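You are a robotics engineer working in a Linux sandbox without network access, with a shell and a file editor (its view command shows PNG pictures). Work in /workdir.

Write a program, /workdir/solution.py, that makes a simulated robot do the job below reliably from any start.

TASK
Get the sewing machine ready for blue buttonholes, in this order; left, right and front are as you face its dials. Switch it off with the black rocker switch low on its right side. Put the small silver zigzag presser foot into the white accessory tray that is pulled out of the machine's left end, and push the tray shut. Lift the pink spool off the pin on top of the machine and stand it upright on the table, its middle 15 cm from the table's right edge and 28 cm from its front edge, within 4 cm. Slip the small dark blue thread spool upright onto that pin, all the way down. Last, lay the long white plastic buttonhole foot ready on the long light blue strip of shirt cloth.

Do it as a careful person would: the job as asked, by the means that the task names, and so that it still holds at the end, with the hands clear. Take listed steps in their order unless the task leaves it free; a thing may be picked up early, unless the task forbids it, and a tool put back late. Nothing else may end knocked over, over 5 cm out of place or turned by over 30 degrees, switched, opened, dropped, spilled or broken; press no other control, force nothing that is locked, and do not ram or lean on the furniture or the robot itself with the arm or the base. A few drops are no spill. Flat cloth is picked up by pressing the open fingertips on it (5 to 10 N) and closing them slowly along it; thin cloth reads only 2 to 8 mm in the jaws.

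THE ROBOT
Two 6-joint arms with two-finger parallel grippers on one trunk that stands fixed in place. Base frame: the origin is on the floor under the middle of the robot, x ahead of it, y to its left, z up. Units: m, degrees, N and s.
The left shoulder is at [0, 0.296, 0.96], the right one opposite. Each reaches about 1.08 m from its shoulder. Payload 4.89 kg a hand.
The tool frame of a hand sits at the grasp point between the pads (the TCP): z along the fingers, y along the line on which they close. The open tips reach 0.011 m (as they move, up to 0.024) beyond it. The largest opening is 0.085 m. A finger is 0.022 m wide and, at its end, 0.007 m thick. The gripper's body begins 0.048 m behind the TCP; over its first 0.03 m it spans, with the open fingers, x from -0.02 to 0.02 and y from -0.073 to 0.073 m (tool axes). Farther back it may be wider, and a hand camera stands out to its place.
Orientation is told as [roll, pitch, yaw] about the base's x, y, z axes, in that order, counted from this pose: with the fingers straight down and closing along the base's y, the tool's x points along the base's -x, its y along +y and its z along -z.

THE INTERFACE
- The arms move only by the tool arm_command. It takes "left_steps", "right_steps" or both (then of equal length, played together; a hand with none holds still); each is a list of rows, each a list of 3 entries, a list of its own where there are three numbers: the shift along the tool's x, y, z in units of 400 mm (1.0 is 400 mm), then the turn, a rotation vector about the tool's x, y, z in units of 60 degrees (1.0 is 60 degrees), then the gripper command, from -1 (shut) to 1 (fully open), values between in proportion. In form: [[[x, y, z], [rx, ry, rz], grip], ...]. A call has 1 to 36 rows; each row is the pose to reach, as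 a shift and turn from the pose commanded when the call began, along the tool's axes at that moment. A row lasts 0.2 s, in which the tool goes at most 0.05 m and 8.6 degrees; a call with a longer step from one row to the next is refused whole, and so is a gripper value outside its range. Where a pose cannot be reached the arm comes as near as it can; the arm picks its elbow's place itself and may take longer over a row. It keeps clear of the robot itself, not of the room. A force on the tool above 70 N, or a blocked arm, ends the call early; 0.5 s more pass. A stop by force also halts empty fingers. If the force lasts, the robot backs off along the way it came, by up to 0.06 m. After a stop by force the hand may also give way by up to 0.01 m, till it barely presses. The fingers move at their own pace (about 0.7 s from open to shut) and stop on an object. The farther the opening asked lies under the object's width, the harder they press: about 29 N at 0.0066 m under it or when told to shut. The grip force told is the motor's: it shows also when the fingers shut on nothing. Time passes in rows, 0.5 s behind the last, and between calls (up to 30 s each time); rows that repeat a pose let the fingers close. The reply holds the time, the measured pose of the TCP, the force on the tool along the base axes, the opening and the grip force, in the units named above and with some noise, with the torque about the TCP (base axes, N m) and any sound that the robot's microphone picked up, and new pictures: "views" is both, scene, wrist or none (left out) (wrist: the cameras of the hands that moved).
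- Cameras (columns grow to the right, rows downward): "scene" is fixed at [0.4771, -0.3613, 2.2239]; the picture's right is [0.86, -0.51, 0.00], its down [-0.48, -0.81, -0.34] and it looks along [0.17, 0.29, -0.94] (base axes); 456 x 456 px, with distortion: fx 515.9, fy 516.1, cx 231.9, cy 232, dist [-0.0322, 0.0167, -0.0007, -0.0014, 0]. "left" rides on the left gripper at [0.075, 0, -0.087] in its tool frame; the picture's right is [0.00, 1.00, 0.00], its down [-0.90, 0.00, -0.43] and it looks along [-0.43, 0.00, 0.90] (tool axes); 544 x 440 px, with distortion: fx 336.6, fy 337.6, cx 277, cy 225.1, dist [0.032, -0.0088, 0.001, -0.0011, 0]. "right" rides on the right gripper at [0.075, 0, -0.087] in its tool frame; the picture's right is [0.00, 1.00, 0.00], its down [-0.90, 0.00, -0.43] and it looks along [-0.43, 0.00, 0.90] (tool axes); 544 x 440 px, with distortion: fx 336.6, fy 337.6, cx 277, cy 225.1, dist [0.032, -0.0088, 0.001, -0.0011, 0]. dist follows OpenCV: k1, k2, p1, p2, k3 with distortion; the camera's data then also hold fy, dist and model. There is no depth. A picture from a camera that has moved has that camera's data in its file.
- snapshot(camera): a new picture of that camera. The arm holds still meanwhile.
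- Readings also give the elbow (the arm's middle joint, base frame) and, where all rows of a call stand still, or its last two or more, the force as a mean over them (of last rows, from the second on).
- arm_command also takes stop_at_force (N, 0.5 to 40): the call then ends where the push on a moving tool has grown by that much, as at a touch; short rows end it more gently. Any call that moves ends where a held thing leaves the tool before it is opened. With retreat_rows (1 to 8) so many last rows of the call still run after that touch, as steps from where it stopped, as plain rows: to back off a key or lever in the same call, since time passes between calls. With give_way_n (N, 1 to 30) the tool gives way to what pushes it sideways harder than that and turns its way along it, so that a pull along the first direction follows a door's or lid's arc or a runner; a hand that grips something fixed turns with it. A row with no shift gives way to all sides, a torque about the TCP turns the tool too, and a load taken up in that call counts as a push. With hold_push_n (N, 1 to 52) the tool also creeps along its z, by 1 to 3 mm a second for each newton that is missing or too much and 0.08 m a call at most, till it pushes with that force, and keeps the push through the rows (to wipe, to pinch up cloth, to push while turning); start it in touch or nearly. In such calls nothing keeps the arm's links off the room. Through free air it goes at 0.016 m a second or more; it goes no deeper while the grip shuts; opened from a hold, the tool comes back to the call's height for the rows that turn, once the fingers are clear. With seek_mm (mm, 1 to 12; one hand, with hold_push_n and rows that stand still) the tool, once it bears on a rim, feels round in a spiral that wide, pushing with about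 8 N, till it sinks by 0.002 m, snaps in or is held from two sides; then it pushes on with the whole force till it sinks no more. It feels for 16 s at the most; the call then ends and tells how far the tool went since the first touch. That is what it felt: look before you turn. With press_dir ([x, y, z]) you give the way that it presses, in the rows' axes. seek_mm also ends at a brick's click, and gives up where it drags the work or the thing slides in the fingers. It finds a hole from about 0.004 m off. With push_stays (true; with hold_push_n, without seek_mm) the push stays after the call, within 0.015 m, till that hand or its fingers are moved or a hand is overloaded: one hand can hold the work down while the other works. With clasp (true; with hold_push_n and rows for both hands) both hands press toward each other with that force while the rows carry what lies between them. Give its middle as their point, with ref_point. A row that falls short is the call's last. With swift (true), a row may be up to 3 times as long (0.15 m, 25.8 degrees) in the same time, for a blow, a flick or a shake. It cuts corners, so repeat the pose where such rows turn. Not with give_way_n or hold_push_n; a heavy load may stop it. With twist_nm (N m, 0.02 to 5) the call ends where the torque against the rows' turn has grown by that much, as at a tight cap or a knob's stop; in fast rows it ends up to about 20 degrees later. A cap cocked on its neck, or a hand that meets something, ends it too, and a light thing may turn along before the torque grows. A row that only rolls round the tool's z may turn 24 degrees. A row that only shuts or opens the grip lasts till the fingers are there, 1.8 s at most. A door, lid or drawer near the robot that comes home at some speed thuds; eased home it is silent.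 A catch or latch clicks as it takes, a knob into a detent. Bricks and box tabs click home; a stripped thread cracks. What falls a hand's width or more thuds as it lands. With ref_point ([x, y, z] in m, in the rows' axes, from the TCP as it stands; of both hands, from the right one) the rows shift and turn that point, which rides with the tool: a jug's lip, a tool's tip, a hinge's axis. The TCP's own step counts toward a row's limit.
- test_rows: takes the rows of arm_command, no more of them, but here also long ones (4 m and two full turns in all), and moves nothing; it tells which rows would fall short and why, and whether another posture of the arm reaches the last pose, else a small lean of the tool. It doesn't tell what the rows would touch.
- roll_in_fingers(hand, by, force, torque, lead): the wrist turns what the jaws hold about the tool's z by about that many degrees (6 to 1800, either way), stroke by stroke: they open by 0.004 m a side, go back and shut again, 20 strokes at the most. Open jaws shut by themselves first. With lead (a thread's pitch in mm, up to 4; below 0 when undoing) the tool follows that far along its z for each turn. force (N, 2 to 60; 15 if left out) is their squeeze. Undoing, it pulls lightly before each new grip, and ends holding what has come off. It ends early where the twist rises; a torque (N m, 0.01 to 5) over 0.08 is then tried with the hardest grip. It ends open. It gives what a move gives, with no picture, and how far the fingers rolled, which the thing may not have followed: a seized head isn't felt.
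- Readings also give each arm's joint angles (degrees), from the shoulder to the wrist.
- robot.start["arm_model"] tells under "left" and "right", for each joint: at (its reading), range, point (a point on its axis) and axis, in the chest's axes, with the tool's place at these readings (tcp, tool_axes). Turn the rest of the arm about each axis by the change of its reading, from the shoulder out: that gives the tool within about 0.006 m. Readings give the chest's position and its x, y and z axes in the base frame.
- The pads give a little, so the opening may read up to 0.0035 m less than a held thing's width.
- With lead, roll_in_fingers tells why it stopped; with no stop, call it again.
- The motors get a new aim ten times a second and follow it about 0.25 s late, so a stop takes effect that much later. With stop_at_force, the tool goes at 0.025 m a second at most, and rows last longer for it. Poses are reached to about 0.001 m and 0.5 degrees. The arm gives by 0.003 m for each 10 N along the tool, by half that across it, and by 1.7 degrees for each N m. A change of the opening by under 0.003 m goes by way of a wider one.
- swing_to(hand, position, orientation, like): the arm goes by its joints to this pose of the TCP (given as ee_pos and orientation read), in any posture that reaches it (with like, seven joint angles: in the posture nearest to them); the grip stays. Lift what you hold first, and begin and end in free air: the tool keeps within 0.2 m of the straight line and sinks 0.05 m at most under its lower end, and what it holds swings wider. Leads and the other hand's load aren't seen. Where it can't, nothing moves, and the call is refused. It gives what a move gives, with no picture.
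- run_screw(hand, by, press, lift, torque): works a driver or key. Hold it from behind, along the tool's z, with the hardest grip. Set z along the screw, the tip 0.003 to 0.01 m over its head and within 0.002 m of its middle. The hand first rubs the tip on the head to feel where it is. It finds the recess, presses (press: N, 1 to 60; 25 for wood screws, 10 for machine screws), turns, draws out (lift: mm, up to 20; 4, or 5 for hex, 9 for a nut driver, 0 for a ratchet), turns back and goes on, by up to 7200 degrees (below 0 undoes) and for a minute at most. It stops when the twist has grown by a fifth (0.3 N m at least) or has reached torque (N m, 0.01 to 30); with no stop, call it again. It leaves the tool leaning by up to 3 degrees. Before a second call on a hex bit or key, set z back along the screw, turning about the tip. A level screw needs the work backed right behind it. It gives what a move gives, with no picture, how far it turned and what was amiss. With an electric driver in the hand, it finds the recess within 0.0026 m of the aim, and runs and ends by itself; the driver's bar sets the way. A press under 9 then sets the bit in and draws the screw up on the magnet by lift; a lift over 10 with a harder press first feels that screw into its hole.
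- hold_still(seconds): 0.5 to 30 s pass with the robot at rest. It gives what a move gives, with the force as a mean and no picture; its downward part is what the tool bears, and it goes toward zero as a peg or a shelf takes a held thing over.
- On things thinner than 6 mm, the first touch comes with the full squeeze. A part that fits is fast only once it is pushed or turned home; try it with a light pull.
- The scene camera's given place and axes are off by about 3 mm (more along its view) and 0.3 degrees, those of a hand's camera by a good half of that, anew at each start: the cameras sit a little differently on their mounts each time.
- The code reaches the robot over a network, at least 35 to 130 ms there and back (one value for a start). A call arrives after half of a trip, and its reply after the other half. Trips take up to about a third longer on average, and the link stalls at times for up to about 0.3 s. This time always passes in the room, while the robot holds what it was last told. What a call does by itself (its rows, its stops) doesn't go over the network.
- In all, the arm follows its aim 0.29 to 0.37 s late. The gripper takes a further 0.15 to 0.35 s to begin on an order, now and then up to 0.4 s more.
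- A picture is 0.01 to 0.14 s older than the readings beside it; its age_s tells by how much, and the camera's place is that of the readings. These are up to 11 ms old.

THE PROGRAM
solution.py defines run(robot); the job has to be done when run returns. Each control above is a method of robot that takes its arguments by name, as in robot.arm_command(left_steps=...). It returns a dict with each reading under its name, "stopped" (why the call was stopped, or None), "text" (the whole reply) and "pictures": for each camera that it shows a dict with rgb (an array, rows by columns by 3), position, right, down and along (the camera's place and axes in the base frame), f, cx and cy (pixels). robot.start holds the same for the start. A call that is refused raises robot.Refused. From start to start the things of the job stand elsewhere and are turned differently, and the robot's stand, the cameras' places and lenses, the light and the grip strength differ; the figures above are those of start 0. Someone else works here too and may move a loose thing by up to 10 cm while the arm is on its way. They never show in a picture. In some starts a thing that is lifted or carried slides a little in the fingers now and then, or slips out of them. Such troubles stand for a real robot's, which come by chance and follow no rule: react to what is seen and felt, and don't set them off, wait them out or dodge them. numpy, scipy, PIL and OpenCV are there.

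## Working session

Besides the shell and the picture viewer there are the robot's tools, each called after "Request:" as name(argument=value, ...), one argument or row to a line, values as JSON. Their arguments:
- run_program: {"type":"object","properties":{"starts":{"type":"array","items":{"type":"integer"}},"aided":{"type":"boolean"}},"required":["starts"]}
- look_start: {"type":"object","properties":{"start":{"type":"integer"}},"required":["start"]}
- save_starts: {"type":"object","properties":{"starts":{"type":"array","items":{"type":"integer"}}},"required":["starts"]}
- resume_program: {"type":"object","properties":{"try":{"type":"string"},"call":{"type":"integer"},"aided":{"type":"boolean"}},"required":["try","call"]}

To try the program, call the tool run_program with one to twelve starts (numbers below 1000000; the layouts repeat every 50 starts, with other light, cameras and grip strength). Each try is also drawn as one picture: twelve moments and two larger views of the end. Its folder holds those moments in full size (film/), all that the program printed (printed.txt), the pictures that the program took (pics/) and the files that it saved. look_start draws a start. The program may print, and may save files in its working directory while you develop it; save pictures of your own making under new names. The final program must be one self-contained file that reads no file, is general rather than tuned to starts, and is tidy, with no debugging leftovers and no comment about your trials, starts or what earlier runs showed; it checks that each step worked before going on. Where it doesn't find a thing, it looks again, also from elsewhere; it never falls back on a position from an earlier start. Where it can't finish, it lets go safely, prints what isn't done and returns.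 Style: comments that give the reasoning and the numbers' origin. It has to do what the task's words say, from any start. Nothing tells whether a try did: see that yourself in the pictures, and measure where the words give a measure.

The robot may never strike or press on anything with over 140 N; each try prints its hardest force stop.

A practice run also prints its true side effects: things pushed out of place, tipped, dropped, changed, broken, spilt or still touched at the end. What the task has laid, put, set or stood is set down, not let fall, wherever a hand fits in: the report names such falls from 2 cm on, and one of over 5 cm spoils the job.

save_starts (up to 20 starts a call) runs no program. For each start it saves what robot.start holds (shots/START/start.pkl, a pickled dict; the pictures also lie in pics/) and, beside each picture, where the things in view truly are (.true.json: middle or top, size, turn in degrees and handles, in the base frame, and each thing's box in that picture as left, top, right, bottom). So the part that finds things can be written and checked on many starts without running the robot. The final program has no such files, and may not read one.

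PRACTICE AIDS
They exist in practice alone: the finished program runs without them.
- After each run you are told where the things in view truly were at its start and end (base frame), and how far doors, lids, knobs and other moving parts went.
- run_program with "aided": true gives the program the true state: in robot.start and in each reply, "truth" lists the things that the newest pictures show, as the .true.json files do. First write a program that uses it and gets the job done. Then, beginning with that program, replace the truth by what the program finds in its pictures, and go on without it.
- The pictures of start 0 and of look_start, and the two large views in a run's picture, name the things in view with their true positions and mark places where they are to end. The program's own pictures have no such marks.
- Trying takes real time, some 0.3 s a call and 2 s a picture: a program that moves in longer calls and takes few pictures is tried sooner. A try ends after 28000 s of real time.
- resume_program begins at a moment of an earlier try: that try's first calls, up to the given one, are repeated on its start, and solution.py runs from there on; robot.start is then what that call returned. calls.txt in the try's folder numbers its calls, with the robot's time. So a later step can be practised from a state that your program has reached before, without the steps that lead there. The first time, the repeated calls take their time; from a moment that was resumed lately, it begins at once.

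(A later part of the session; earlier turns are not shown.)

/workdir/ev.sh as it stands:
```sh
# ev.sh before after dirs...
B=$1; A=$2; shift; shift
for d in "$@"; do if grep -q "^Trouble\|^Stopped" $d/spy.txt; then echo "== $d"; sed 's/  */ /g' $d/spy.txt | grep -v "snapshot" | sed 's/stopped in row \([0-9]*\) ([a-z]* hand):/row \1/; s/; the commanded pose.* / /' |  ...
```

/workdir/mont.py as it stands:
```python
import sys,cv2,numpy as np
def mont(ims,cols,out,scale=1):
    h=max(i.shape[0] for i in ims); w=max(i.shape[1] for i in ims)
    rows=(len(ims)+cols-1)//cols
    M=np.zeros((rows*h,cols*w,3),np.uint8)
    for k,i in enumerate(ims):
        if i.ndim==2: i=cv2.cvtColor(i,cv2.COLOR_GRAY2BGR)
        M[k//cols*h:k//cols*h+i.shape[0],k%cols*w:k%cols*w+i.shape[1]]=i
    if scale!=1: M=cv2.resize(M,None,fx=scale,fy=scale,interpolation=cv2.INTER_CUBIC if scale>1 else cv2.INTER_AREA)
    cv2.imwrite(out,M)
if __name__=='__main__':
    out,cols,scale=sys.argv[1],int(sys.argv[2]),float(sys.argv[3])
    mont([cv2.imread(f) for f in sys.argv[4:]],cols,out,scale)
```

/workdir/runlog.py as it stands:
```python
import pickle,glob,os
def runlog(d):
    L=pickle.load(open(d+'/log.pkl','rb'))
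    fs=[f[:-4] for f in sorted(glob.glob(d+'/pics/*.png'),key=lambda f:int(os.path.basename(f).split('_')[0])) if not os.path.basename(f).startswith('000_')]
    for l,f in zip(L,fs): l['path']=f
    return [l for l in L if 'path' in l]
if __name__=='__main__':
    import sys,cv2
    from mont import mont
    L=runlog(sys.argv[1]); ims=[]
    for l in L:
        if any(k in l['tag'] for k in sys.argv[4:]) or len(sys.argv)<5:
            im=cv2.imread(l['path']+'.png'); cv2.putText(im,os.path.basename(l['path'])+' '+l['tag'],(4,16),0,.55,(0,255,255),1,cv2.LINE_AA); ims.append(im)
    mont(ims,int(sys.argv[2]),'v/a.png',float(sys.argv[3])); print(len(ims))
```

Request:
run_program(
  starts=[76,84,92,100,109,71,77,78,79,80,81,82],
)

```text
start 76: the program ran to its end; ended at 448 s after 198 calls; force stops 0; side effects: none; picture: runs/026_start76/film.png
truly, at the start (base frame, m): power switch middle [0.924, -0.199, 0.818], turned to 12.0 degrees (shut -12.0, open 12.0); zigzag presser foot middle [0.66, 0.179, 0.763], turned -93.0 degrees; accessory tray top [0.929, 0.162, 0.782], turned -90.0 degrees; accessory tray middle [0.921, 0.203, 0.812], slid to 0.1 (shut 0.0, open 0.1); thread spool middle [0.97, -0.126, 1.081], turned -59.0 degrees; table right end top [0.785, -0.01, 0.76], turned -90.0 degrees; thread spool middle [0.609, -0.063, 0.787], turned -58.0 degrees; spool pin top [0.97, -0.126, 1.054], turned -90.0 degrees; white buttonhole foot middle [0.738, 0.113, 0.764], turned 0.0 degrees; shirt placket strip middle [0.532, 0.015, 0.761]
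truly, at the end (base frame, m): power switch middle [0.924, -0.199, 0.818], turned to -12.0 degrees (shut -12.0, open 12.0); accessory tray middle [0.921, 0.104, 0.812], slid to 0.0 (shut 0.0, open 0.1); thread spool middle [0.735, -0.05, 0.787], turned -12.0 degrees; table right end top [0.785, -0.01, 0.76], turned -90.0 degrees; thread spool middle [0.971, -0.125, 1.081], turned -125.0 degrees; spool pin top [0.97, -0.126, 1.054], turned -90.0 degrees; white buttonhole foot middle [0.532, 0.004, 0.765], turned -4.0 degrees; shirt placket strip middle [0.532, 0.015, 0.761]
truly, parts that move: power switch turns from -12 (shut) to 12 (open) degrees: 12 at the start, -12 to 12 on the way, -12 at the end; accessory tray slides from 0 (shut) to 100 (open) mm: 100 at the start, -0 to 100 on the way, 0 at the end; winder spindle turns from 0 (shut) to 360 (open) degrees: -0 at the start, -0 to -0 on the way, -0 at the end; bobbin winder slides from 0 (shut) to 10 (open) mm: 0 at the start, 0 to 0 on the way, 0 at the end; stitch dial turns from -100 (shut) to 100 (open) degrees: -60 at the start, -60 to -60 on the way, -60 at the end; thread tension dial turns from -50 (shut) to 50 (open) degrees: -0 at the start, -0 to -0 on the way, -0 at the end; hand wheel turns from 0 (shut) to 360 (open) degrees: 0 at the start, 0 to 0 on the way, -0 at the end; stitch length dial turns from -90 (shut) to 90 (open) degrees: 45 at the start, 45 to 45 on the way, 45 at the end
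Trouble: the zigzag foot slipped out of the fingers.
All steps are done.

start 84: the program ran to its end; ended at 363 s after 169 calls; force stops 0; side effects: none; picture: runs/026_start84/film.png
truly, at the start (base frame, m): zigzag presser foot middle [0.604, 0.085, 0.763], turned -87.0 degrees; accessory tray top [0.729, 0.162, 0.782], turned -90.0 degrees; accessory tray middle [0.721, 0.204, 0.812], slid to 0.1 (shut 0.0, open 0.1); thread spool middle [0.77, -0.126, 1.081], turned -59.0 degrees; table right end top [0.585, -0.01, 0.76], turned -90.0 degrees; thread spool middle [0.479, -0.101, 0.787], turned 165.0 degrees; spool pin top [0.77, -0.126, 1.054], turned -90.0 degrees; white buttonhole foot middle [0.507, 0.052, 0.764], turned -90.0 degrees; shirt placket strip middle [0.332, 0.015, 0.761]; stitch dial middle [0.681, -0.146, 1.0], turned to -60.0 degrees (shut -100.0, open 100.0); winder spindle middle [0.726, -0.156, 1.06], turned to -0.0 degrees (shut 0.0, open 360.0); bobbin winder middle [0.726, -0.149, 1.056], slid to 0.0 (shut 0.0, open 0.01); thread tension dial middle [0.684, 0.013, 1.008], turned to -0.0 degrees (shut -50.0, open 50.0); reverse key middle [0.687, 0.075, 0.972], slid to -0.0 (shut 0.0, open 0.003)
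truly, at the end (base frame, m): power switch middle [0.724, -0.199, 0.818], turned to -12.0 degrees (shut -12.0, open 12.0); accessory tray middle [0.721, 0.104, 0.812], slid to 0.0 (shut 0.0, open 0.1); thread spool middle [0.544, -0.043, 0.787], turned -30.0 degrees; table right end top [0.585, -0.01, 0.76], turned -90.0 degrees; thread spool middle [0.769, -0.126, 1.081], turned 94.0 degrees; spool pin top [0.77, -0.126, 1.054], turned -90.0 degrees; white buttonhole foot middle [0.335, 0.024, 0.765], turned 176.0 degrees; shirt placket strip middle [0.332, 0.015, 0.761]; winder spindle middle [0.726, -0.156, 1.06], turned to -0.0 degrees (shut 0.0, open 360.0); stitch dial middle [0.681, -0.146, 1.0], turned to -60.0 degrees (shut -100.0, open 100.0); bobbin winder middle [0.726, -0.149, 1.056], slid to 0.0 (shut 0.0, open 0.01); hand wheel middle [0.747, -0.209, 0.998], turned to 0.0 degrees (shut 0.0, open 360.0)
truly, parts that move: accessory tray slides from 0 (shut) to 100 (open) mm: 100 at the start, -0 to 100 on the way, 0 at the end; stitch dial turns from -100 (shut) to 100 (open) degrees: -60 at the start, -60 to -60 on the way, -60 at the end; winder spindle turns from 0 (shut) to 360 (open) degrees: -0 at the start, -0 to -0 on the way, -0 at the end; bobbin winder slides from 0 (shut) to 10 (open) mm: 0 at the start, 0 to 0 on the way, 0 at the end; thread tension dial turns from -50 (shut) to 50 (open) degrees: -0 at the start, -0 to -0 on the way, -0 at the end; reverse key slides from 0 (shut) to 3 (open) mm: -0 at the start, -0 to -0 on the way, -0 at the end; hand wheel turns from 0 (shut) to 360 (open) degrees: 0 at the start, 0 to 0 on the way, 0 at the end; stitch length dial turns from -90 (shut) to 90 (open) degrees: 45 at the start, 45 to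 45 on the way, 45 at the end
All steps are done.

start 92: the program ran to its end; ended at 409 s after 195 calls; force stops 0; side effects: none; picture: runs/026_start92/film.png
truly, at the start (base frame, m): power switch middle [0.824, -0.149, 0.818], turned to 12.0 degrees (shut -12.0, open 12.0); zigzag presser foot middle [0.74, 0.124, 0.763], turned 130.0 degrees; accessory tray top [0.829, 0.212, 0.782], turned -90.0 degrees; accessory tray middle [0.821, 0.254, 0.812], slid to 0.1 (shut 0.0, open 0.1); thread spool middle [0.87, -0.076, 1.081], turned -59.0 degrees; table right end top [0.685, 0.04, 0.76], turned -90.0 degrees; thread spool middle [0.565, -0.049, 0.787], turned -112.0 degrees; spool pin top [0.87, -0.076, 1.054], turned -90.0 degrees; white buttonhole foot middle [0.611, 0.082, 0.764], turned 76.0 degrees; shirt placket strip middle [0.432, 0.065, 0.761]
truly, at the end (base frame, m): power switch middle [0.824, -0.149, 0.818], turned to -12.0 degrees (shut -12.0, open 12.0); accessory tray middle [0.821, 0.154, 0.812], slid to 0.0 (shut 0.0, open 0.1); thread spool middle [0.635, -0.001, 0.787], turned -29.0 degrees; table right end top [0.685, 0.04, 0.76], turned -90.0 degrees; thread spool middle [0.869, -0.076, 1.081], turned 177.0 degrees; spool pin top [0.87, -0.076, 1.054], turned -90.0 degrees; white buttonhole foot middle [0.432, 0.058, 0.765], turned -4.0 degrees; shirt placket strip middle [0.432, 0.065, 0.761]
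truly, parts that move: power switch turns from -12 (shut) to 12 (open) degrees: 12 at the start, -12 to 12 on the way, -12 at the end; accessory tray slides from 0 (shut) to 100 (open) mm: 100 at the start, -0 to 100 on the way, 0 at the end; winder spindle turns from 0 (shut) to 360 (open) degrees: -0 at the start, -0 to -0 on the way, -0 at the end; bobbin winder slides from 0 (shut) to 10 (open) mm: 0 at the start, 0 to 0 on the way, 0 at the end; stitch dial turns from -100 (shut) to 100 (open) degrees: -60 at the start, -60 to -60 on the way, -60 at the end; thread tension dial turns from -50 (shut) to 50 (open) degrees: -0 at the start, -0 to -0 on the way, -0 at the end; hand wheel turns from 0 (shut) to 360 (open) degrees: 0 at the start, 0 to 0 on the way, 0 at the end; stitch length dial turns from -90 (shut) to 90 (open) degrees: 45 at the start, 45 to 45 on the way, 45 at the end
All steps are done.

start 100: the program ran to its end; ended at 382 s after 181 calls; force stops 0; side effects: none; picture: runs/026_start100/film.png
truly, at the start (base frame, m): power switch middle [0.974, -0.249, 0.818], turned to 12.0 degrees (shut -12.0, open 12.0); zigzag presser foot middle [0.812, 0.082, 0.763], turned 63.0 degrees; accessory tray top [0.979, 0.112, 0.782], turned -90.0 degrees; accessory tray middle [0.971, 0.154, 0.812], slid to 0.1 (shut 0.0, open 0.1); thread spool middle [1.02, -0.176, 1.081], turned -59.0 degrees; table right end top [0.835, -0.06, 0.76], turned -90.0 degrees; thread spool middle [0.811, -0.159, 0.787], turned 156.0 degrees; spool pin top [1.02, -0.176, 1.054], turned -90.0 degrees; white buttonhole foot middle [0.755, -0.005, 0.764], turned -44.0 degrees; shirt placket strip middle [0.582, -0.035, 0.761]
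truly, at the end (base frame, m): power switch middle [0.974, -0.249, 0.818], turned to -12.0 degrees (shut -12.0, open 12.0); accessory tray middle [0.971, 0.054, 0.812], slid to 0.0 (shut 0.0, open 0.1); thread spool middle [0.782, -0.085, 0.787], turned 20.0 degrees; table right end top [0.835, -0.06, 0.76], turned -90.0 degrees; thread spool middle [1.019, -0.176, 1.081], turned 96.0 degrees; spool pin top [1.02, -0.176, 1.054], turned -90.0 degrees; white buttonhole foot middle [0.58, -0.043, 0.765], turned -4.0 degrees; shirt placket strip middle [0.582, -0.035, 0.761]
truly, parts that move: power switch turns from -12 (shut) to 12 (open) degrees: 12 at the start, -12 to 12 on the way, -12 at the end; accessory tray slides from 0 (shut) to 100 (open) mm: 100 at the start, -0 to 100 on the way, 0 at the end; winder spindle turns from 0 (shut) to 360 (open) degrees: -0 at the start, -0 to -0 on the way, -0 at the end; bobbin winder slides from 0 (shut) to 10 (open) mm: 0 at the start, 0 to 0 on the way, 0 at the end; stitch dial turns from -100 (shut) to 100 (open) degrees: -60 at the start, -60 to -60 on the way, -60 at the end; thread tension dial turns from -50 (shut) to 50 (open) degrees: -0 at the start, -0 to -0 on the way, -0 at the end; hand wheel turns from 0 (shut) to 360 (open) degrees: 0 at the start, 0 to 0 on the way, 0 at the end; stitch length dial turns from -90 (shut) to 90 (open) degrees: 45 at the start, 45 to 45 on the way, 45 at the end
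Trouble: the fingers missed the zigzag foot.
All steps are done.

start 109: the program ran to its end; ended at 467 s after 212 calls; force stops 0; side effects: none; picture: runs/026_start109/film.png
truly, at the start (base frame, m): power switch middle [0.974, -0.249, 0.818], turned to 12.0 degrees (shut -12.0, open 12.0); zigzag presser foot middle [0.772, 0.036, 0.763], turned 87.0 degrees; accessory tray top [0.979, 0.112, 0.782], turned -90.0 degrees; accessory tray middle [0.971, 0.153, 0.812], slid to 0.1 (shut 0.0, open 0.1); thread spool middle [1.02, -0.176, 1.081], turned -59.0 degrees; table right end top [0.835, -0.06, 0.76], turned -90.0 degrees; thread spool middle [0.799, -0.159, 0.787], turned -40.0 degrees; white buttonhole foot middle [0.772, 0.001, 0.764], turned 90.0 degrees; shirt placket strip middle [0.582, -0.035, 0.761]
truly, at the end (base frame, m): power switch middle [0.974, -0.249, 0.818], turned to -12.0 degrees (shut -12.0, open 12.0); accessory tray middle [0.971, 0.053, 0.812], slid to 0.0 (shut 0.0, open 0.1); thread spool middle [0.785, -0.086, 0.787], turned 23.0 degrees; table right end top [0.835, -0.06, 0.76], turned -90.0 degrees; thread spool middle [1.019, -0.176, 1.081], turned -100.0 degrees; white buttonhole foot middle [0.58, -0.047, 0.765], turned -4.0 degrees; shirt placket strip middle [0.582, -0.036, 0.761]
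truly, parts that move: power switch turns from -12 (shut) to 12 (open) degrees: 12 at the start, -12 to 12 on the way, -12 at the end; accessory tray slides from 0 (shut) to 100 (open) mm: 100 at the start, -0 to 100 on the way, 0 at the end; winder spindle turns from 0 (shut) to 360 (open) degrees: -0 at the start, -0 to -0 on the way, -0 at the end; bobbin winder slides from 0 (shut) to 10 (open) mm: 0 at the start, 0 to 0 on the way, 0 at the end; stitch dial turns from -100 (shut) to 100 (open) degrees: -60 at the start, -60 to -60 on the way, -60 at the end; thread tension dial turns from -50 (shut) to 50 (open) degrees: -0 at the start, -0 to -0 on the way, -0 at the end; hand wheel turns from 0 (shut) to 360 (open) degrees: 0 at the start, 0 to 0 on the way, -0 at the end; stitch length dial turns from -90 (shut) to 90 (open) degrees: 45 at the start, 45 to 45 on the way, 45 at the end
All steps are done.

start 71: the program ran to its end; ended at 343 s after 163 calls; force stops 0; side effects: none; picture: runs/026_start71/film.png
truly, at the start (base frame, m): power switch middle [0.974, -0.049, 0.818], turned to 12.0 degrees (shut -12.0, open 12.0); zigzag presser foot middle [0.687, 0.298, 0.763], turned -144.0 degrees; accessory tray top [0.979, 0.312, 0.782], turned -90.0 degrees; accessory tray middle [0.971, 0.354, 0.812], slid to 0.1 (shut 0.0, open 0.1); thread spool middle [1.02, 0.024, 1.081], turned -59.0 degrees; table right end top [0.835, 0.14, 0.76], turned -90.0 degrees; thread spool middle [0.678, 0.04, 0.787], turned 4.0 degrees; spool pin top [1.02, 0.024, 1.054], turned -90.0 degrees; white buttonhole foot middle [0.793, 0.204, 0.764], turned 118.0 degrees; shirt placket strip middle [0.582, 0.165, 0.761]
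truly, at the end (base frame, m): accessory tray top [0.979, 0.212, 0.782], turned -90.0 degrees; accessory tray middle [0.971, 0.254, 0.812], slid to 0.0 (shut 0.0, open 0.1); thread spool middle [0.784, 0.104, 0.787], turned -149.0 degrees; table right end top [0.835, 0.14, 0.76], turned -90.0 degrees; thread spool middle [1.018, 0.024, 1.081], turned 74.0 degrees; white buttonhole foot middle [0.587, 0.174, 0.765], turned 176.0 degrees; shirt placket strip middle [0.582, 0.165, 0.761]
truly, parts that move: power switch turns from -12 (shut) to 12 (open) degrees: 12 at the start, -12 to 12 on the way, -12 at the end; accessory tray slides from 0 (shut) to 100 (open) mm: 100 at the start, -0 to 100 on the way, 0 at the end; winder spindle turns from 0 (shut) to 360 (open) degrees: -0 at the start, -0 to -0 on the way, -0 at the end; bobbin winder slides from 0 (shut) to 10 (open) mm: 0 at the start, 0 to 0 on the way, 0 at the end; stitch dial turns from -100 (shut) to 100 (open) degrees: -60 at the start, -60 to -60 on the way, -60 at the end; thread tension dial turns from -50 (shut) to 50 (open) degrees: -0 at the start, -0 to -0 on the way, -0 at the end; hand wheel turns from 0 (shut) to 360 (open) degrees: 0 at the start, 0 to 0 on the way, 0 at the end; stitch length dial turns from -90 (shut) to 90 (open) degrees: 45 at the start, 45 to 45 on the way, 45 at the end
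All steps are done.

start 77: the program ran to its end; ended at 401 s after 186 calls; force stops 0; side effects: none; picture: runs/026_start77/film.png
truly, at the start (base frame, m): power switch middle [0.974, -0.249, 0.818], turned to 12.0 degrees (shut -12.0, open 12.0); zigzag presser foot middle [0.859, 0.122, 0.763], turned 150.0 degrees; accessory tray middle [0.971, 0.154, 0.812], slid to 0.1 (shut 0.0, open 0.1); thread spool middle [1.02, -0.176, 1.081], turned -59.0 degrees; table right end top [0.835, -0.06, 0.76], turned -90.0 degrees; thread spool middle [0.706, -0.148, 0.787], turned 62.0 degrees; spool pin top [1.02, -0.176, 1.054], turned -90.0 degrees; white buttonhole foot middle [0.814, 0.018, 0.764], turned 15.0 degrees; shirt placket strip middle [0.582, -0.035, 0.761]
truly, at the end (base frame, m): power switch middle [0.974, -0.249, 0.818], turned to -12.0 degrees (shut -12.0, open 12.0); accessory tray middle [0.971, 0.054, 0.812], slid to 0.0 (shut 0.0, open 0.1); thread spool middle [0.786, -0.101, 0.787], turned 21.0 degrees; table right end top [0.835, -0.06, 0.76], turned -90.0 degrees; thread spool middle [1.019, -0.176, 1.081], turned -16.0 degrees; spool pin top [1.02, -0.176, 1.054], turned -90.0 degrees; white buttonhole foot middle [0.583, -0.042, 0.765], turned -5.0 degrees; shirt placket strip middle [0.583, -0.035, 0.761]
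truly, parts that move: power switch turns from -12 (shut) to 12 (open) degrees: 12 at the start, -12 to 12 on the way, -12 at the end; accessory tray slides from 0 (shut) to 100 (open) mm: 100 at the start, -0 to 100 on the way, 0 at the end; winder spindle turns from 0 (shut) to 360 (open) degrees: -0 at the start, -0 to -0 on the way, -0 at the end; bobbin winder slides from 0 (shut) to 10 (open) mm: 0 at the start, 0 to 0 on the way, 0 at the end; stitch dial turns from -100 (shut) to 100 (open) degrees: -60 at the start, -60 to -60 on the way, -60 at the end; thread tension dial turns from -50 (shut) to 50 (open) degrees: -0 at the start, -0 to -0 on the way, -0 at the end; hand wheel turns from 0 (shut) to 360 (open) degrees: 0 at the start, 0 to 0 on the way, 0 at the end; stitch length dial turns from -90 (shut) to 90 (open) degrees: 45 at the start, 45 to 45 on the way, 45 at the end
All steps are done.

start 78: the program ran to its end; ended at 628 s after 278 calls; force stops 0; side effects: none; picture: runs/026_start78/film.png
truly, at the start (base frame, m): power switch middle [0.874, 0.051, 0.818], turned to 12.0 degrees (shut -12.0, open 12.0); zigzag presser foot middle [0.606, 0.412, 0.763], turned 135.0 degrees; accessory tray top [0.879, 0.412, 0.782], turned -90.0 degrees; accessory tray middle [0.871, 0.454, 0.812], slid to 0.1 (shut 0.0, open 0.1); thread spool middle [0.92, 0.124, 1.081], turned -59.0 degrees; table right end top [0.735, 0.24, 0.76], turned -90.0 degrees; thread spool middle [0.591, 0.151, 0.787], turned -175.0 degrees; white buttonhole foot middle [0.717, 0.333, 0.764], turned 162.0 degrees; shirt placket strip middle [0.482, 0.265, 0.761]
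truly, at the end (base frame, m): power switch middle [0.874, 0.051, 0.818], turned to -12.0 degrees (shut -12.0, open 12.0); accessory tray middle [0.871, 0.354, 0.812], slid to 0.0 (shut 0.0, open 0.1); thread spool middle [0.903, 0.113, 1.081], turned -54.0 degrees; table right end top [0.735, 0.24, 0.76], turned -90.0 degrees; thread spool middle [0.591, 0.151, 0.787], turned -175.0 degrees; white buttonhole foot middle [0.717, 0.333, 0.764], turned 162.0 degrees; shirt placket strip middle [0.482, 0.265, 0.761]
truly, parts that move: power switch turns from -12 (shut) to 12 (open) degrees: 12 at the start, -12 to 12 on the way, -12 at the end; accessory tray slides from 0 (shut) to 100 (open) mm: 100 at the start, -0 to 100 on the way, 0 at the end; winder spindle turns from 0 (shut) to 360 (open) degrees: -0 at the start, -0 to -0 on the way, 0 at the end; bobbin winder slides from 0 (shut) to 10 (open) mm: 0 at the start, 0 to 0 on the way, 0 at the end; stitch dial turns from -100 (shut) to 100 (open) degrees: -60 at the start, -60 to -60 on the way, -60 at the end; thread tension dial turns from -50 (shut) to 50 (open) degrees: -0 at the start, -0 to -0 on the way, -0 at the end; hand wheel turns from 0 (shut) to 360 (open) degrees: 0 at the start, 0 to 0 on the way, -0 at the end; stitch length dial turns from -90 (shut) to 90 (open) degrees: 45 at the start, 45 to 45 on the way, 45 at the end
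Trouble: the pink spool slipped out of the fingers.
Trouble: the table is not in the picture.
Trouble: the table is not in the picture.
Trouble: the table is not in the picture.
Trouble: the table is not in the picture.
Trouble: the table is not in the picture.
Stopped: the table is not in the picture. Not done: standing the pink spool on the table; slipping the blue spool onto the pin; laying the buttonhole foot on the strip; seeing that the pink spool stil

start 79: the program ran to its end; ended at 368 s after 171 calls; force stops 0; side effects: none; picture: runs/026_start79/film.png
truly, at the start (base frame, m): zigzag presser foot middle [0.471, 0.093, 0.763], turned 82.0 degrees; accessory tray top [0.779, 0.112, 0.782], turned -90.0 degrees; accessory tray middle [0.771, 0.154, 0.812], slid to 0.1 (shut 0.0, open 0.1); thread spool middle [0.82, -0.176, 1.081], turned -59.0 degrees; table right end top [0.635, -0.06, 0.76], turned -90.0 degrees; thread spool middle [0.488, -0.153, 0.787], turned 160.0 degrees; spool pin top [0.82, -0.176, 1.054], turned -90.0 degrees; white buttonhole foot middle [0.589, 0.025, 0.764], turned -112.0 degrees; shirt placket strip middle [0.382, -0.035, 0.761]
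truly, at the end (base frame, m): power switch middle [0.774, -0.249, 0.818], turned to -12.0 degrees (shut -12.0, open 12.0); accessory tray middle [0.771, 0.054, 0.812], slid to 0.0 (shut 0.0, open 0.1); thread spool middle [0.585, -0.094, 0.787], turned -15.0 degrees; table right end top [0.635, -0.06, 0.76], turned -90.0 degrees; thread spool middle [0.82, -0.176, 1.081], turned 95.0 degrees; spool pin top [0.82, -0.176, 1.054], turned -90.0 degrees; white buttonhole foot middle [0.386, -0.029, 0.765], turned 177.0 degrees; shirt placket strip middle [0.382, -0.035, 0.761]; stitch dial middle [0.731, -0.196, 1.0], turned to -60.0 degrees (shut -100.0, open 100.0); winder spindle middle [0.776, -0.206, 1.06], turned to -0.0 degrees (shut 0.0, open 360.0); bobbin winder middle [0.776, -0.199, 1.056], slid to 0.0 (shut 0.0, open 0.01)
truly, parts that move: accessory tray slides from 0 (shut) to 100 (open) mm: 100 at the start, -0 to 100 on the way, 0 at the end; winder spindle turns from 0 (shut) to 360 (open) degrees: -0 at the start, -0 to -0 on the way, -0 at the end; bobbin winder slides from 0 (shut) to 10 (open) mm: 0 at the start, 0 to 0 on the way, 0 at the end; stitch dial turns from -100 (shut) to 100 (open) degrees: -60 at the start, -60 to -60 on the way, -60 at the end; thread tension dial turns from -50 (shut) to 50 (open) degrees: -0 at the start, -0 to -0 on the way, -0 at the end; hand wheel turns from 0 (shut) to 360 (open) degrees: 0 at the start, 0 to 0 on the way, 0 at the end; power switch turns from -12 (shut) to 12 (open) degrees: 12 at the start, -12 to 12 on the way, -12 at the end; stitch length dial turns from -90 (shut) to 90 (open) degrees: 45 at the start, 45 to 45 on the way, 45 at the end
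All steps are done.

start 80: the program ran to its end; ended at 349 s after 166 calls; force stops 0; side effects: none; picture: runs/026_start80/film.png
truly, at the start (base frame, m): power switch middle [0.824, -0.099, 0.818], turned to 12.0 degrees (shut -12.0, open 12.0); zigzag presser foot middle [0.526, 0.227, 0.763], turned -142.0 degrees; accessory tray top [0.829, 0.262, 0.782], turned -90.0 degrees; accessory tray middle [0.821, 0.304, 0.812], slid to 0.1 (shut 0.0, open 0.1); thread spool middle [0.87, -0.026, 1.081], turned -59.0 degrees; table right end top [0.685, 0.09, 0.76], turned -90.0 degrees; thread spool middle [0.537, -0.007, 0.787], turned -93.0 degrees; spool pin top [0.87, -0.026, 1.054], turned -90.0 degrees; white buttonhole foot middle [0.624, 0.167, 0.764], turned 42.0 degrees; shirt placket strip middle [0.432, 0.115, 0.761]
truly, at the end (base frame, m): power switch middle [0.824, -0.099, 0.818], turned to -12.0 degrees (shut -12.0, open 12.0); accessory tray middle [0.821, 0.204, 0.812], slid to 0.0 (shut 0.0, open 0.1); thread spool middle [0.634, 0.05, 0.787], turned -14.0 degrees; table right end top [0.685, 0.09, 0.76], turned -90.0 degrees; thread spool middle [0.868, -0.026, 1.081], turned -158.0 degrees; spool pin top [0.87, -0.026, 1.054], turned -90.0 degrees; white buttonhole foot middle [0.431, 0.106, 0.765], turned -4.0 degrees; shirt placket strip middle [0.432, 0.115, 0.761]
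truly, parts that move: power switch turns from -12 (shut) to 12 (open) degrees: 12 at the start, -12 to 12 on the way, -12 at the end; accessory tray slides from 0 (shut) to 100 (open) mm: 100 at the start, -0 to 100 on the way, 0 at the end; winder spindle turns from 0 (shut) to 360 (open) degrees: -0 at the start, -0 to -0 on the way, -0 at the end; bobbin winder slides from 0 (shut) to 10 (open) mm: 0 at the start, 0 to 0 on the way, 0 at the end; stitch dial turns from -100 (shut) to 100 (open) degrees: -60 at the start, -60 to -60 on the way, -60 at the end; thread tension dial turns from -50 (shut) to 50 (open) degrees: -0 at the start, -0 to -0 on the way, -0 at the end; hand wheel turns from 0 (shut) to 360 (open) degrees: 0 at the start, 0 to 0 on the way, -0 at the end; stitch length dial turns from -90 (shut) to 90 (open) degrees: 45 at the start, 45 to 45 on the way, 45 at the end
All steps are done.

start 81: the program ran to its end; ended at 395 s after 188 calls; force stops 0; side effects: none; picture: runs/026_start81/film.png
truly, at the start (base frame, m): power switch middle [0.924, -0.199, 0.818], turned to 12.0 degrees (shut -12.0, open 12.0); zigzag presser foot middle [0.663, 0.106, 0.763], turned -5.0 degrees; accessory tray top [0.929, 0.162, 0.782], turned -90.0 degrees; accessory tray middle [0.921, 0.204, 0.812], slid to 0.1 (shut 0.0, open 0.1); thread spool middle [0.97, -0.126, 1.081], turned -59.0 degrees; table right end top [0.785, -0.01, 0.76], turned -90.0 degrees; thread spool middle [0.609, -0.108, 0.787], turned 15.0 degrees; spool pin top [0.97, -0.126, 1.054], turned -90.0 degrees; white buttonhole foot middle [0.707, 0.052, 0.764], turned -90.0 degrees; shirt placket strip middle [0.532, 0.015, 0.761]
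truly, at the end (base frame, m): power switch middle [0.924, -0.199, 0.818], turned to -12.0 degrees (shut -12.0, open 12.0); accessory tray middle [0.921, 0.104, 0.812], slid to 0.0 (shut 0.0, open 0.1); thread spool middle [0.738, -0.051, 0.787], turned -5.0 degrees; table right end top [0.785, -0.01, 0.76], turned -90.0 degrees; thread spool middle [0.972, -0.126, 1.081], turned -50.0 degrees; spool pin top [0.97, -0.126, 1.054], turned -90.0 degrees; white buttonhole foot middle [0.536, 0.019, 0.765], turned 176.0 degrees; shirt placket strip middle [0.531, 0.014, 0.761]
truly, parts that move: power switch turns from -12 (shut) to 12 (open) degrees: 12 at the start, -12 to 12 on the way, -12 at the end; accessory tray slides from 0 (shut) to 100 (open) mm: 100 at the start, -0 to 100 on the way, 0 at the end; winder spindle turns from 0 (shut) to 360 (open) degrees: -0 at the start, -0 to -0 on the way, -0 at the end; bobbin winder slides from 0 (shut) to 10 (open) mm: 0 at the start, 0 to 0 on the way, 0 at the end; stitch dial turns from -100 (shut) to 100 (open) degrees: -60 at the start, -60 to -60 on the way, -60 at the end; thread tension dial turns from -50 (shut) to 50 (open) degrees: -0 at the start, -0 to -0 on the way, -0 at the end; hand wheel turns from 0 (shut) to 360 (open) degrees: 0 at the start, 0 to 0 on the way, 0 at the end; stitch length dial turns from -90 (shut) to 90 (open) degrees: 45 at the start, 45 to 45 on the way, 45 at the end
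Trouble: the fingers missed the buttonhole foot.
All steps are done.

start 82: the program ran to its end; ended at 394 s after 179 calls; force stops 0; side effects: none; picture: runs/026_start82/film.png
truly, at the start (base frame, m): power switch middle [0.874, 0.051, 0.818], turned to 12.0 degrees (shut -12.0, open 12.0); zigzag presser foot middle [0.656, 0.418, 0.763], turned -48.0 degrees; accessory tray top [0.879, 0.412, 0.782], turned -90.0 degrees; accessory tray middle [0.871, 0.454, 0.812], slid to 0.1 (shut 0.0, open 0.1); thread spool middle [0.92, 0.124, 1.081], turned -59.0 degrees; table right end top [0.735, 0.24, 0.76], turned -90.0 degrees; thread spool middle [0.589, 0.148, 0.787], turned 96.0 degrees; white buttonhole foot middle [0.683, 0.331, 0.764], turned 57.0 degrees; shirt placket strip middle [0.482, 0.265, 0.761]
truly, at the end (base frame, m): power switch middle [0.874, 0.051, 0.818], turned to -12.0 degrees (shut -12.0, open 12.0); accessory tray middle [0.871, 0.354, 0.812], slid to 0.0 (shut 0.0, open 0.1); thread spool middle [0.684, 0.201, 0.787], turned 2.0 degrees; table right end top [0.735, 0.24, 0.76], turned -90.0 degrees; thread spool middle [0.919, 0.125, 1.081], turned 26.0 degrees; white buttonhole foot middle [0.481, 0.256, 0.765], turned -4.0 degrees; shirt placket strip middle [0.482, 0.265, 0.761]
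truly, parts that move: power switch turns from -12 (shut) to 12 (open) degrees: 12 at the start, -12 to 12 on the way, -12 at the end; accessory tray slides from 0 (shut) to 100 (open) mm: 100 at the start, -0 to 100 on the way, 0 at the end; winder spindle turns from 0 (shut) to 360 (open) degrees: -0 at the start, -0 to -0 on the way, -0 at the end; bobbin winder slides from 0 (shut) to 10 (open) mm: 0 at the start, 0 to 0 on the way, 0 at the end; stitch dial turns from -100 (shut) to 100 (open) degrees: -60 at the start, -60 to -60 on the way, -60 at the end; thread tension dial turns from -50 (shut) to 50 (open) degrees: -0 at the start, -0 to -0 on the way, -0 at the end; hand wheel turns from 0 (shut) to 360 (open) degrees: 0 at the start, 0 to 0 on the way, 0 at the end; stitch length dial turns from -90 (shut) to 90 (open) degrees: 45 at the start, 45 to 45 on the way, 45 at the end
Trouble: the fingers missed the buttonhole foot.
All steps are done.
```

```bash
cd /workdir; bash ev.sh 6 3 runs/026_start{100,81,82,76}; bash ev.sh 7 14 runs/026_start78 | head -40; python3 - <<'E'
import cv2,numpy as np
from runlog import runlog
from mont import mont
L=[l for l in runlog('runs/026_start78') if 'spool_on_pin' in l['tag'] or 'grip_spool' in l['tag']][:4]
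mont([cv2.imread(l['path']+'.png') for l in L],2,'v/a.png',0.9)
E
```

```text
== runs/026_start100
 42 91.4 l 1 [0.8156, 0.0781, 0.8543] [0.1, 0.1, -26.2] F [-0.2, 0.2, 0.3] w 0.0296 take_foot
 43 92.7 l 3 [0.8166, 0.0811, 0.7994] [0.1, 0.1, -25.7] F [-0.6, 0.3, -0.1] w 0.0296 take_foot
 44 93.8 l 2 [0.816, 0.0791, 0.7983] [0.1, 0.1, -25.7] F [1.0, -0.2, -0.2] w 0.0296 take_foot
 45 96.9 l 16 stop=2.5 [0.8166, 0.0795, 0.7838] [0.1, 0.1, -25.7] F [0.1, 0.4, 0.3] w 0.0296 TOUCH take_foot
 46 102.6 l 1 [0.8166, 0.0792, 0.7844] [0.1, 0.0, -25.7] F [0.9, -0.2, 2.5] w 0.0116 take_foot
 47 104.5 l 1 [0.8168, 0.0789, 0.784] [0.0, 0.0, -25.8] F [-0.9, -0.5, 2.2] w 0.0 take_foot
Trouble: the fingers missed the zigzag foot.
 48 106.0 l 4 [0.8167, 0.0803, 0.8544] [0.0, 0.1, -25.7] F [-0.2, 0.8, -0.5] w 0.0 rise
 50 113.0 l 22 [0.8694, 0.193, 1.1144] [-5.6, 17.1, 115.0] F [0.4, 0.2, 0.5] w 0.0 foot_in_tray
 51 115.7 l 10 [0.9641, 0.1848, 0.9298] [0.1, 20.0, 134.8] F [-0.2, 0.1, 0.1] w 0.0 foot_in_tray
== runs/026_start81
 144 305.8 l 1 [0.6967, 0.0494, 0.8544] [0.0, -0.2, 0.3] F [-0.3, -0.8, -0.5] w 0.0344 take_foot
 145 307.0 l 3 [0.6964, 0.0499, 0.7978] [0.0, 0.0, 0.3] F [-0.7, 0.4, 0.1] w 0.0344 take_foot
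 146 308.1 l 2 [0.6945, 0.0499, 0.7991] [0.0, -0.1, 0.3] F [0.3, 0.4, 0.5] w 0.0344 take_foot
 147 311.4 l 16 stop=2.5 [0.6949, 0.0513, 0.7831] [0.0, 0.0, 0.3] F [0.1, -0.1, 1.5] w 0.0344 TOUCH take_foot
 148 312.9 l 1 [0.6951, 0.0508, 0.7841] [0.0, 0.0, 0.3] F [-1.3, 0.5, 3.4] w 0.0169 take_foot
 149 314.4 l 1 [0.6948, 0.0508, 0.7838] [0.0, 0.0, 0.3] F [-0.5, 1.2, 1.4] w 0.0 take_foot
Trouble: the fingers missed the buttonhole foot.
 150 316.1 l 5 [0.6936, 0.0488, 0.8739] [0.0, 0.0, 0.3] F [1.0, 0.0, 0.5] w 0.0 rise
 151 318.0 l 1 [0.6936, 0.0488, 0.8736] [0.0, 0.0, 0.3] F [0.5, 0.1, 0.2] w 0.085 find
 153 321.8 l 9 [0.5549, 0.0301, 1.0701] [0.0, 20.0, 29.7] F [-0.1, 0.4, -0.1] w 0.085 find
== runs/026_start82
 = note butt [0.6837 0.3325] -34 | clot - | pink - 1.6s
 137 306.6 l 1 [0.6924, 0.3264, 0.8535] [0.0, -0.3, -33.6] F [-0.3, -0.1, 0.4] w 0.0348 take_foot
 138 308.0 l 3 [0.6926, 0.3263, 0.7987] [-0.1, -0.2, -33.6] F [-0.8, 0.2, 0.3] w 0.0348 take_foot
 139 311.2 l 16 stop=2.5 [0.6929, 0.3264, 0.7831] [0.2, 0.2, -33.6] F [0.7, -0.2, 1.0] w 0.0348 TOUCH take_foot
 140 312.8 l 1 [0.6928, 0.3262, 0.7842] [0.1, 0.1, -33.6] F [-1.2, -1.2, 2.1] w 0.0174 take_foot
 141 314.4 l 1 [0.6923, 0.3266, 0.7839] [0.1, 0.0, -33.6] F [0.1, -1.5, 2.5] w 0.0 take_foot
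Trouble: the fingers missed the buttonhole foot.
 142 316.2 l 5 [0.6932, 0.3256, 0.8731] [0.1, 0.1, -33.6] F [0.5, 0.0, 0.2] w 0.0 rise
 143 318.2 l 1 [0.6931, 0.3256, 0.8736] [0.1, 0.1, -33.6] F [-0.6, -0.6, -0.6] w 0.0852 find
 145 322.7 l 9 [0.51, 0.2661, 1.072] [-0.1, 20.0, -0.3] F [0.3, -0.2, 0.4] w 0.0852 find
== runs/026_start76
 44 104.2 l 16 stop=2.5 [0.654, 0.1793, 0.7835] [-0.1, -0.1, 176.9] F [0.7, 0.6, 0.6] w 0.0295 TOUCH take_foot
 45 105.6 l 1 [0.6541, 0.1791, 0.7842] [-0.1, -0.1, 176.9] F [0.6, -0.5, 2.8] w 0.0162 take_foot
 46 106.7 l 1 [0.6543, 0.1799, 0.7841] [0.0, 0.0, 176.9] F [-0.9, -1.5, 2.5] w 0.0162 take_foot
 47 108.3 l 4 [0.6543, 0.1793, 0.8539] [-0.1, -0.1, 176.9] F [0.1, 0.6, -0.3] w 0.0162 stow_zigzag_foot
 49 115.6 l 22 [0.823, 0.1939, 1.0518] [1.6, -1.9, -39.8] F [1.2, -0.2, 0.4] w 0.015 heard: thud stow_zigzag_foot
 50 116.8 l 13 [0.8265, 0.1952, 1.062] [1.1, -2.3, -33.1] F [0.6, 0.0, -0.5] w 0.0 row 3 the held thing left the tool stow_zigzag_foot
Trouble: the zigzag foot slipped out of the fingers.
 52 123.5 l 22 [0.9039, 0.225, 0.9509] [-8.2, 15.0, 105.7] F [-0.8, -0.3, -0.7] w 0.0 foot_in_tray
 53 125.2 l 5 [0.9145, 0.2332, 0.9304] [-0.2, 20.2, 134.6] F [-0.2, -0.4, 0.8] w 0.0 foot_in_tray
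 54 127.2 l 1 [0.9146, 0.2333, 0.9305] [-0.2, 20.2, 134.6] F [0.0, -0.5, 0.2] w 0.0854 foot_in_tray
== runs/026_start78
 79 174.2 r 1 [0.8997, 0.0999, 1.1743] [-0.4, 52.1, -130.2] F [-0.2, -0.1, -0.6] w 0.046 grip_spool
 80 175.4 r 3 [0.9161, 0.1175, 1.1396] [-0.4, 52.1, -130.2] F [-0.5, 0.7, 0.0] w 0.046 grip_spool
 81 177.9 r 9 stop=2.5 [0.9155, 0.1187, 1.0948] [0.2, 51.8, -129.7] F [0.3, 0.5, 0.4] w 0.046 grip_spool
 83 179.2 r 2 [0.9145, 0.1185, 1.0959] [0.2, 51.8, -129.7] F [0.1, -0.4, -0.1] w 0.046 grip_spool
 84 181.1 r 1 [0.9145, 0.1185, 1.0958] [0.2, 51.8, -129.7] F [0.9, -0.2, 0.4] w 0.0284 shut_on_spool
 85 184.6 r 14 stop=10 [0.9159, 0.1165, 1.162] [0.1, 51.7, -129.8] F [0.0, 0.1, 0.2] w 0.0284 lift_on_pin
 87 189.4 r 18 [0.8197, 0.0832, 1.2349] [1.8, 48.8, -120.4] F [1.0, 0.5, -0.1] w 0.0001 row 8 the held thing left the tool stand_spool
Trouble: the pink spool slipped out of the fingers.
 88 191.8 r 1 [0.8198, 0.083, 1.2351] [1.9, 48.8, -120.5] F [-0.7, 0.2, -0.8] w 0.0851 spool_on_pin
 90 194.4 r 5 [0.8979, 0.0985, 1.1753] [0.5, 52.0, -129.7] F [-0.4, -0.7, 0.5] w 0.0851 spool_on_pin
 91 195.5 r 2 [0.8999, 0.0982, 1.1746] [0.5, 52.0, -129.6] F [-0.5, 0.3, -0.6] w 0.0851 spool_on_pin
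 93 196.8 r 2 [0.885, 0.0828, 1.1938] [-0.1, 51.9, -130.1] F [-0.7, -0.7, -0.2] w 0.0851 spool_on_pin
 96 204.7 r 22 [0.7605, 0.0684, 1.0652] [3.1, -11.0, 7.3] F [-0.3, -0.9, -0.1] w 0.0851 find
 97 206.3 r 5 [0.7518, 0.0672, 0.9407] [0.2, -9.9, 15.0] F [0.4, -0.3, -0.3] w 0.0851 find
 = note blue - | butt - | clot - | pink - 2.0s
 100 215.8 r 24 [0.793, -0.0173, 0.934] [-0.2, 30.1, -105.3] F [-1.2, -0.2, 0.5] w 0.0851 find
 = note blue - | butt - | clot - | pink - 1.9s
 103 225.6 r 26 [0.6812, 0.1368, 0.9676] [-4.2, -18.3, 38.1] F [-0.4, -0.5, -0.5] w 0.0851 find
 104 230.4 r 21 [0.5443, 0.3469, 0.9154] [-2.0, 39.8, 176.7] F [-1.2, 0.4, -0.6] w 0.0851 find
 105 231.3 r 1 [0.5415, 0.3504, 0.9146] [-0.1, 39.9, 179.7] F [-0.5, -0.1, -0.3] w 0.0851 find
 = note blue - | butt [0.7143 0.3336] 72 | clot - | pink - 1.4s
 108 235.8 r 7 [0.5418, 0.1717, 0.9138] [-0.3, 40.0, 179.7] F [-1.0, 0.1, 0.7] w 0.0851 find
--
 114 245.6 r 8 [0.4364, 0.4329, 0.9136] [0.3, 40.0, -149.8] F [0.3, 0.1, 0.0] w 0.0851 find
 = note blue - | butt - | clot - | pink - 1.8s
 117 251.4 r 8 [0.6275, 0.4413, 0.8612] [-0.2, 60.2, -150.0] F [-0.1, 0.5, -0.4] w 0.0851 find
 = note blue - | butt - | clot - | pink - 1.9s
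 120 261.2 r 27 [0.6549, -0.3037, 1.2273] [-17.1, -3.1, 61.8] F [0.7, -0.1, -0.1] w 0.0851 find
 121 263.9 r 10 [0.4182, -0.4107, 1.2199] [0.1, -0.1, 0.1] F [0.1, -0.6, -1.1] w 0.0851 find
 123 269.7 l 19 [0.9499, 0.5515, 0.9621] [0.0, -10.0, -0.1] F [0.8, -0.9, -0.1] w 0.0851 find
Trouble: the table is not in the picture.
 126 275.9 l 19 [0.4189, 0.4089, 1.2181] [-0.2, -0.2, 0.0] F [0.6, -0.5, -0.5] w 0.0851 pin_grip
 128 283.1 r 24 [0.8992, 0.0998, 1.1739] [0.2, 51.9, -130.0] F [0.7, -0.8, -0.6] w 0.0851 spool_on_pin
 129 284.1 r 2 [0.8993, 0.0994, 1.174] [0.2, 52.0, -129.9] F [-1.0, 1.2, 0.9] w 0.0851 spool_on_pin
 131 285.4 r 2 [0.8839, 0.0827, 1.1928] [0.2, 52.0, -129.9] F [-0.1, -0.2, -0.2] w 0.0851 spool_on_pin
 134 293.5 r 22 [0.7599, 0.0687, 1.0653] [3.0, -11.0, 7.4] F [0.1, 0.6, 0.5] w 0.0851 find
 135 295.2 r 5 [0.752, 0.0663, 0.9411] [0.3, -9.9, 14.9] F [-0.3, -0.5, 0.3] w 0.0851 find
 = note blue - | butt - | clot - | pink - 1.9s
 138 304.4 r 24 [0.7915, -0.0171, 0.9362] [-0.4, 30.1, -105.2] F [-0.5, -0.7, -0.4] w 0.0851 find
```

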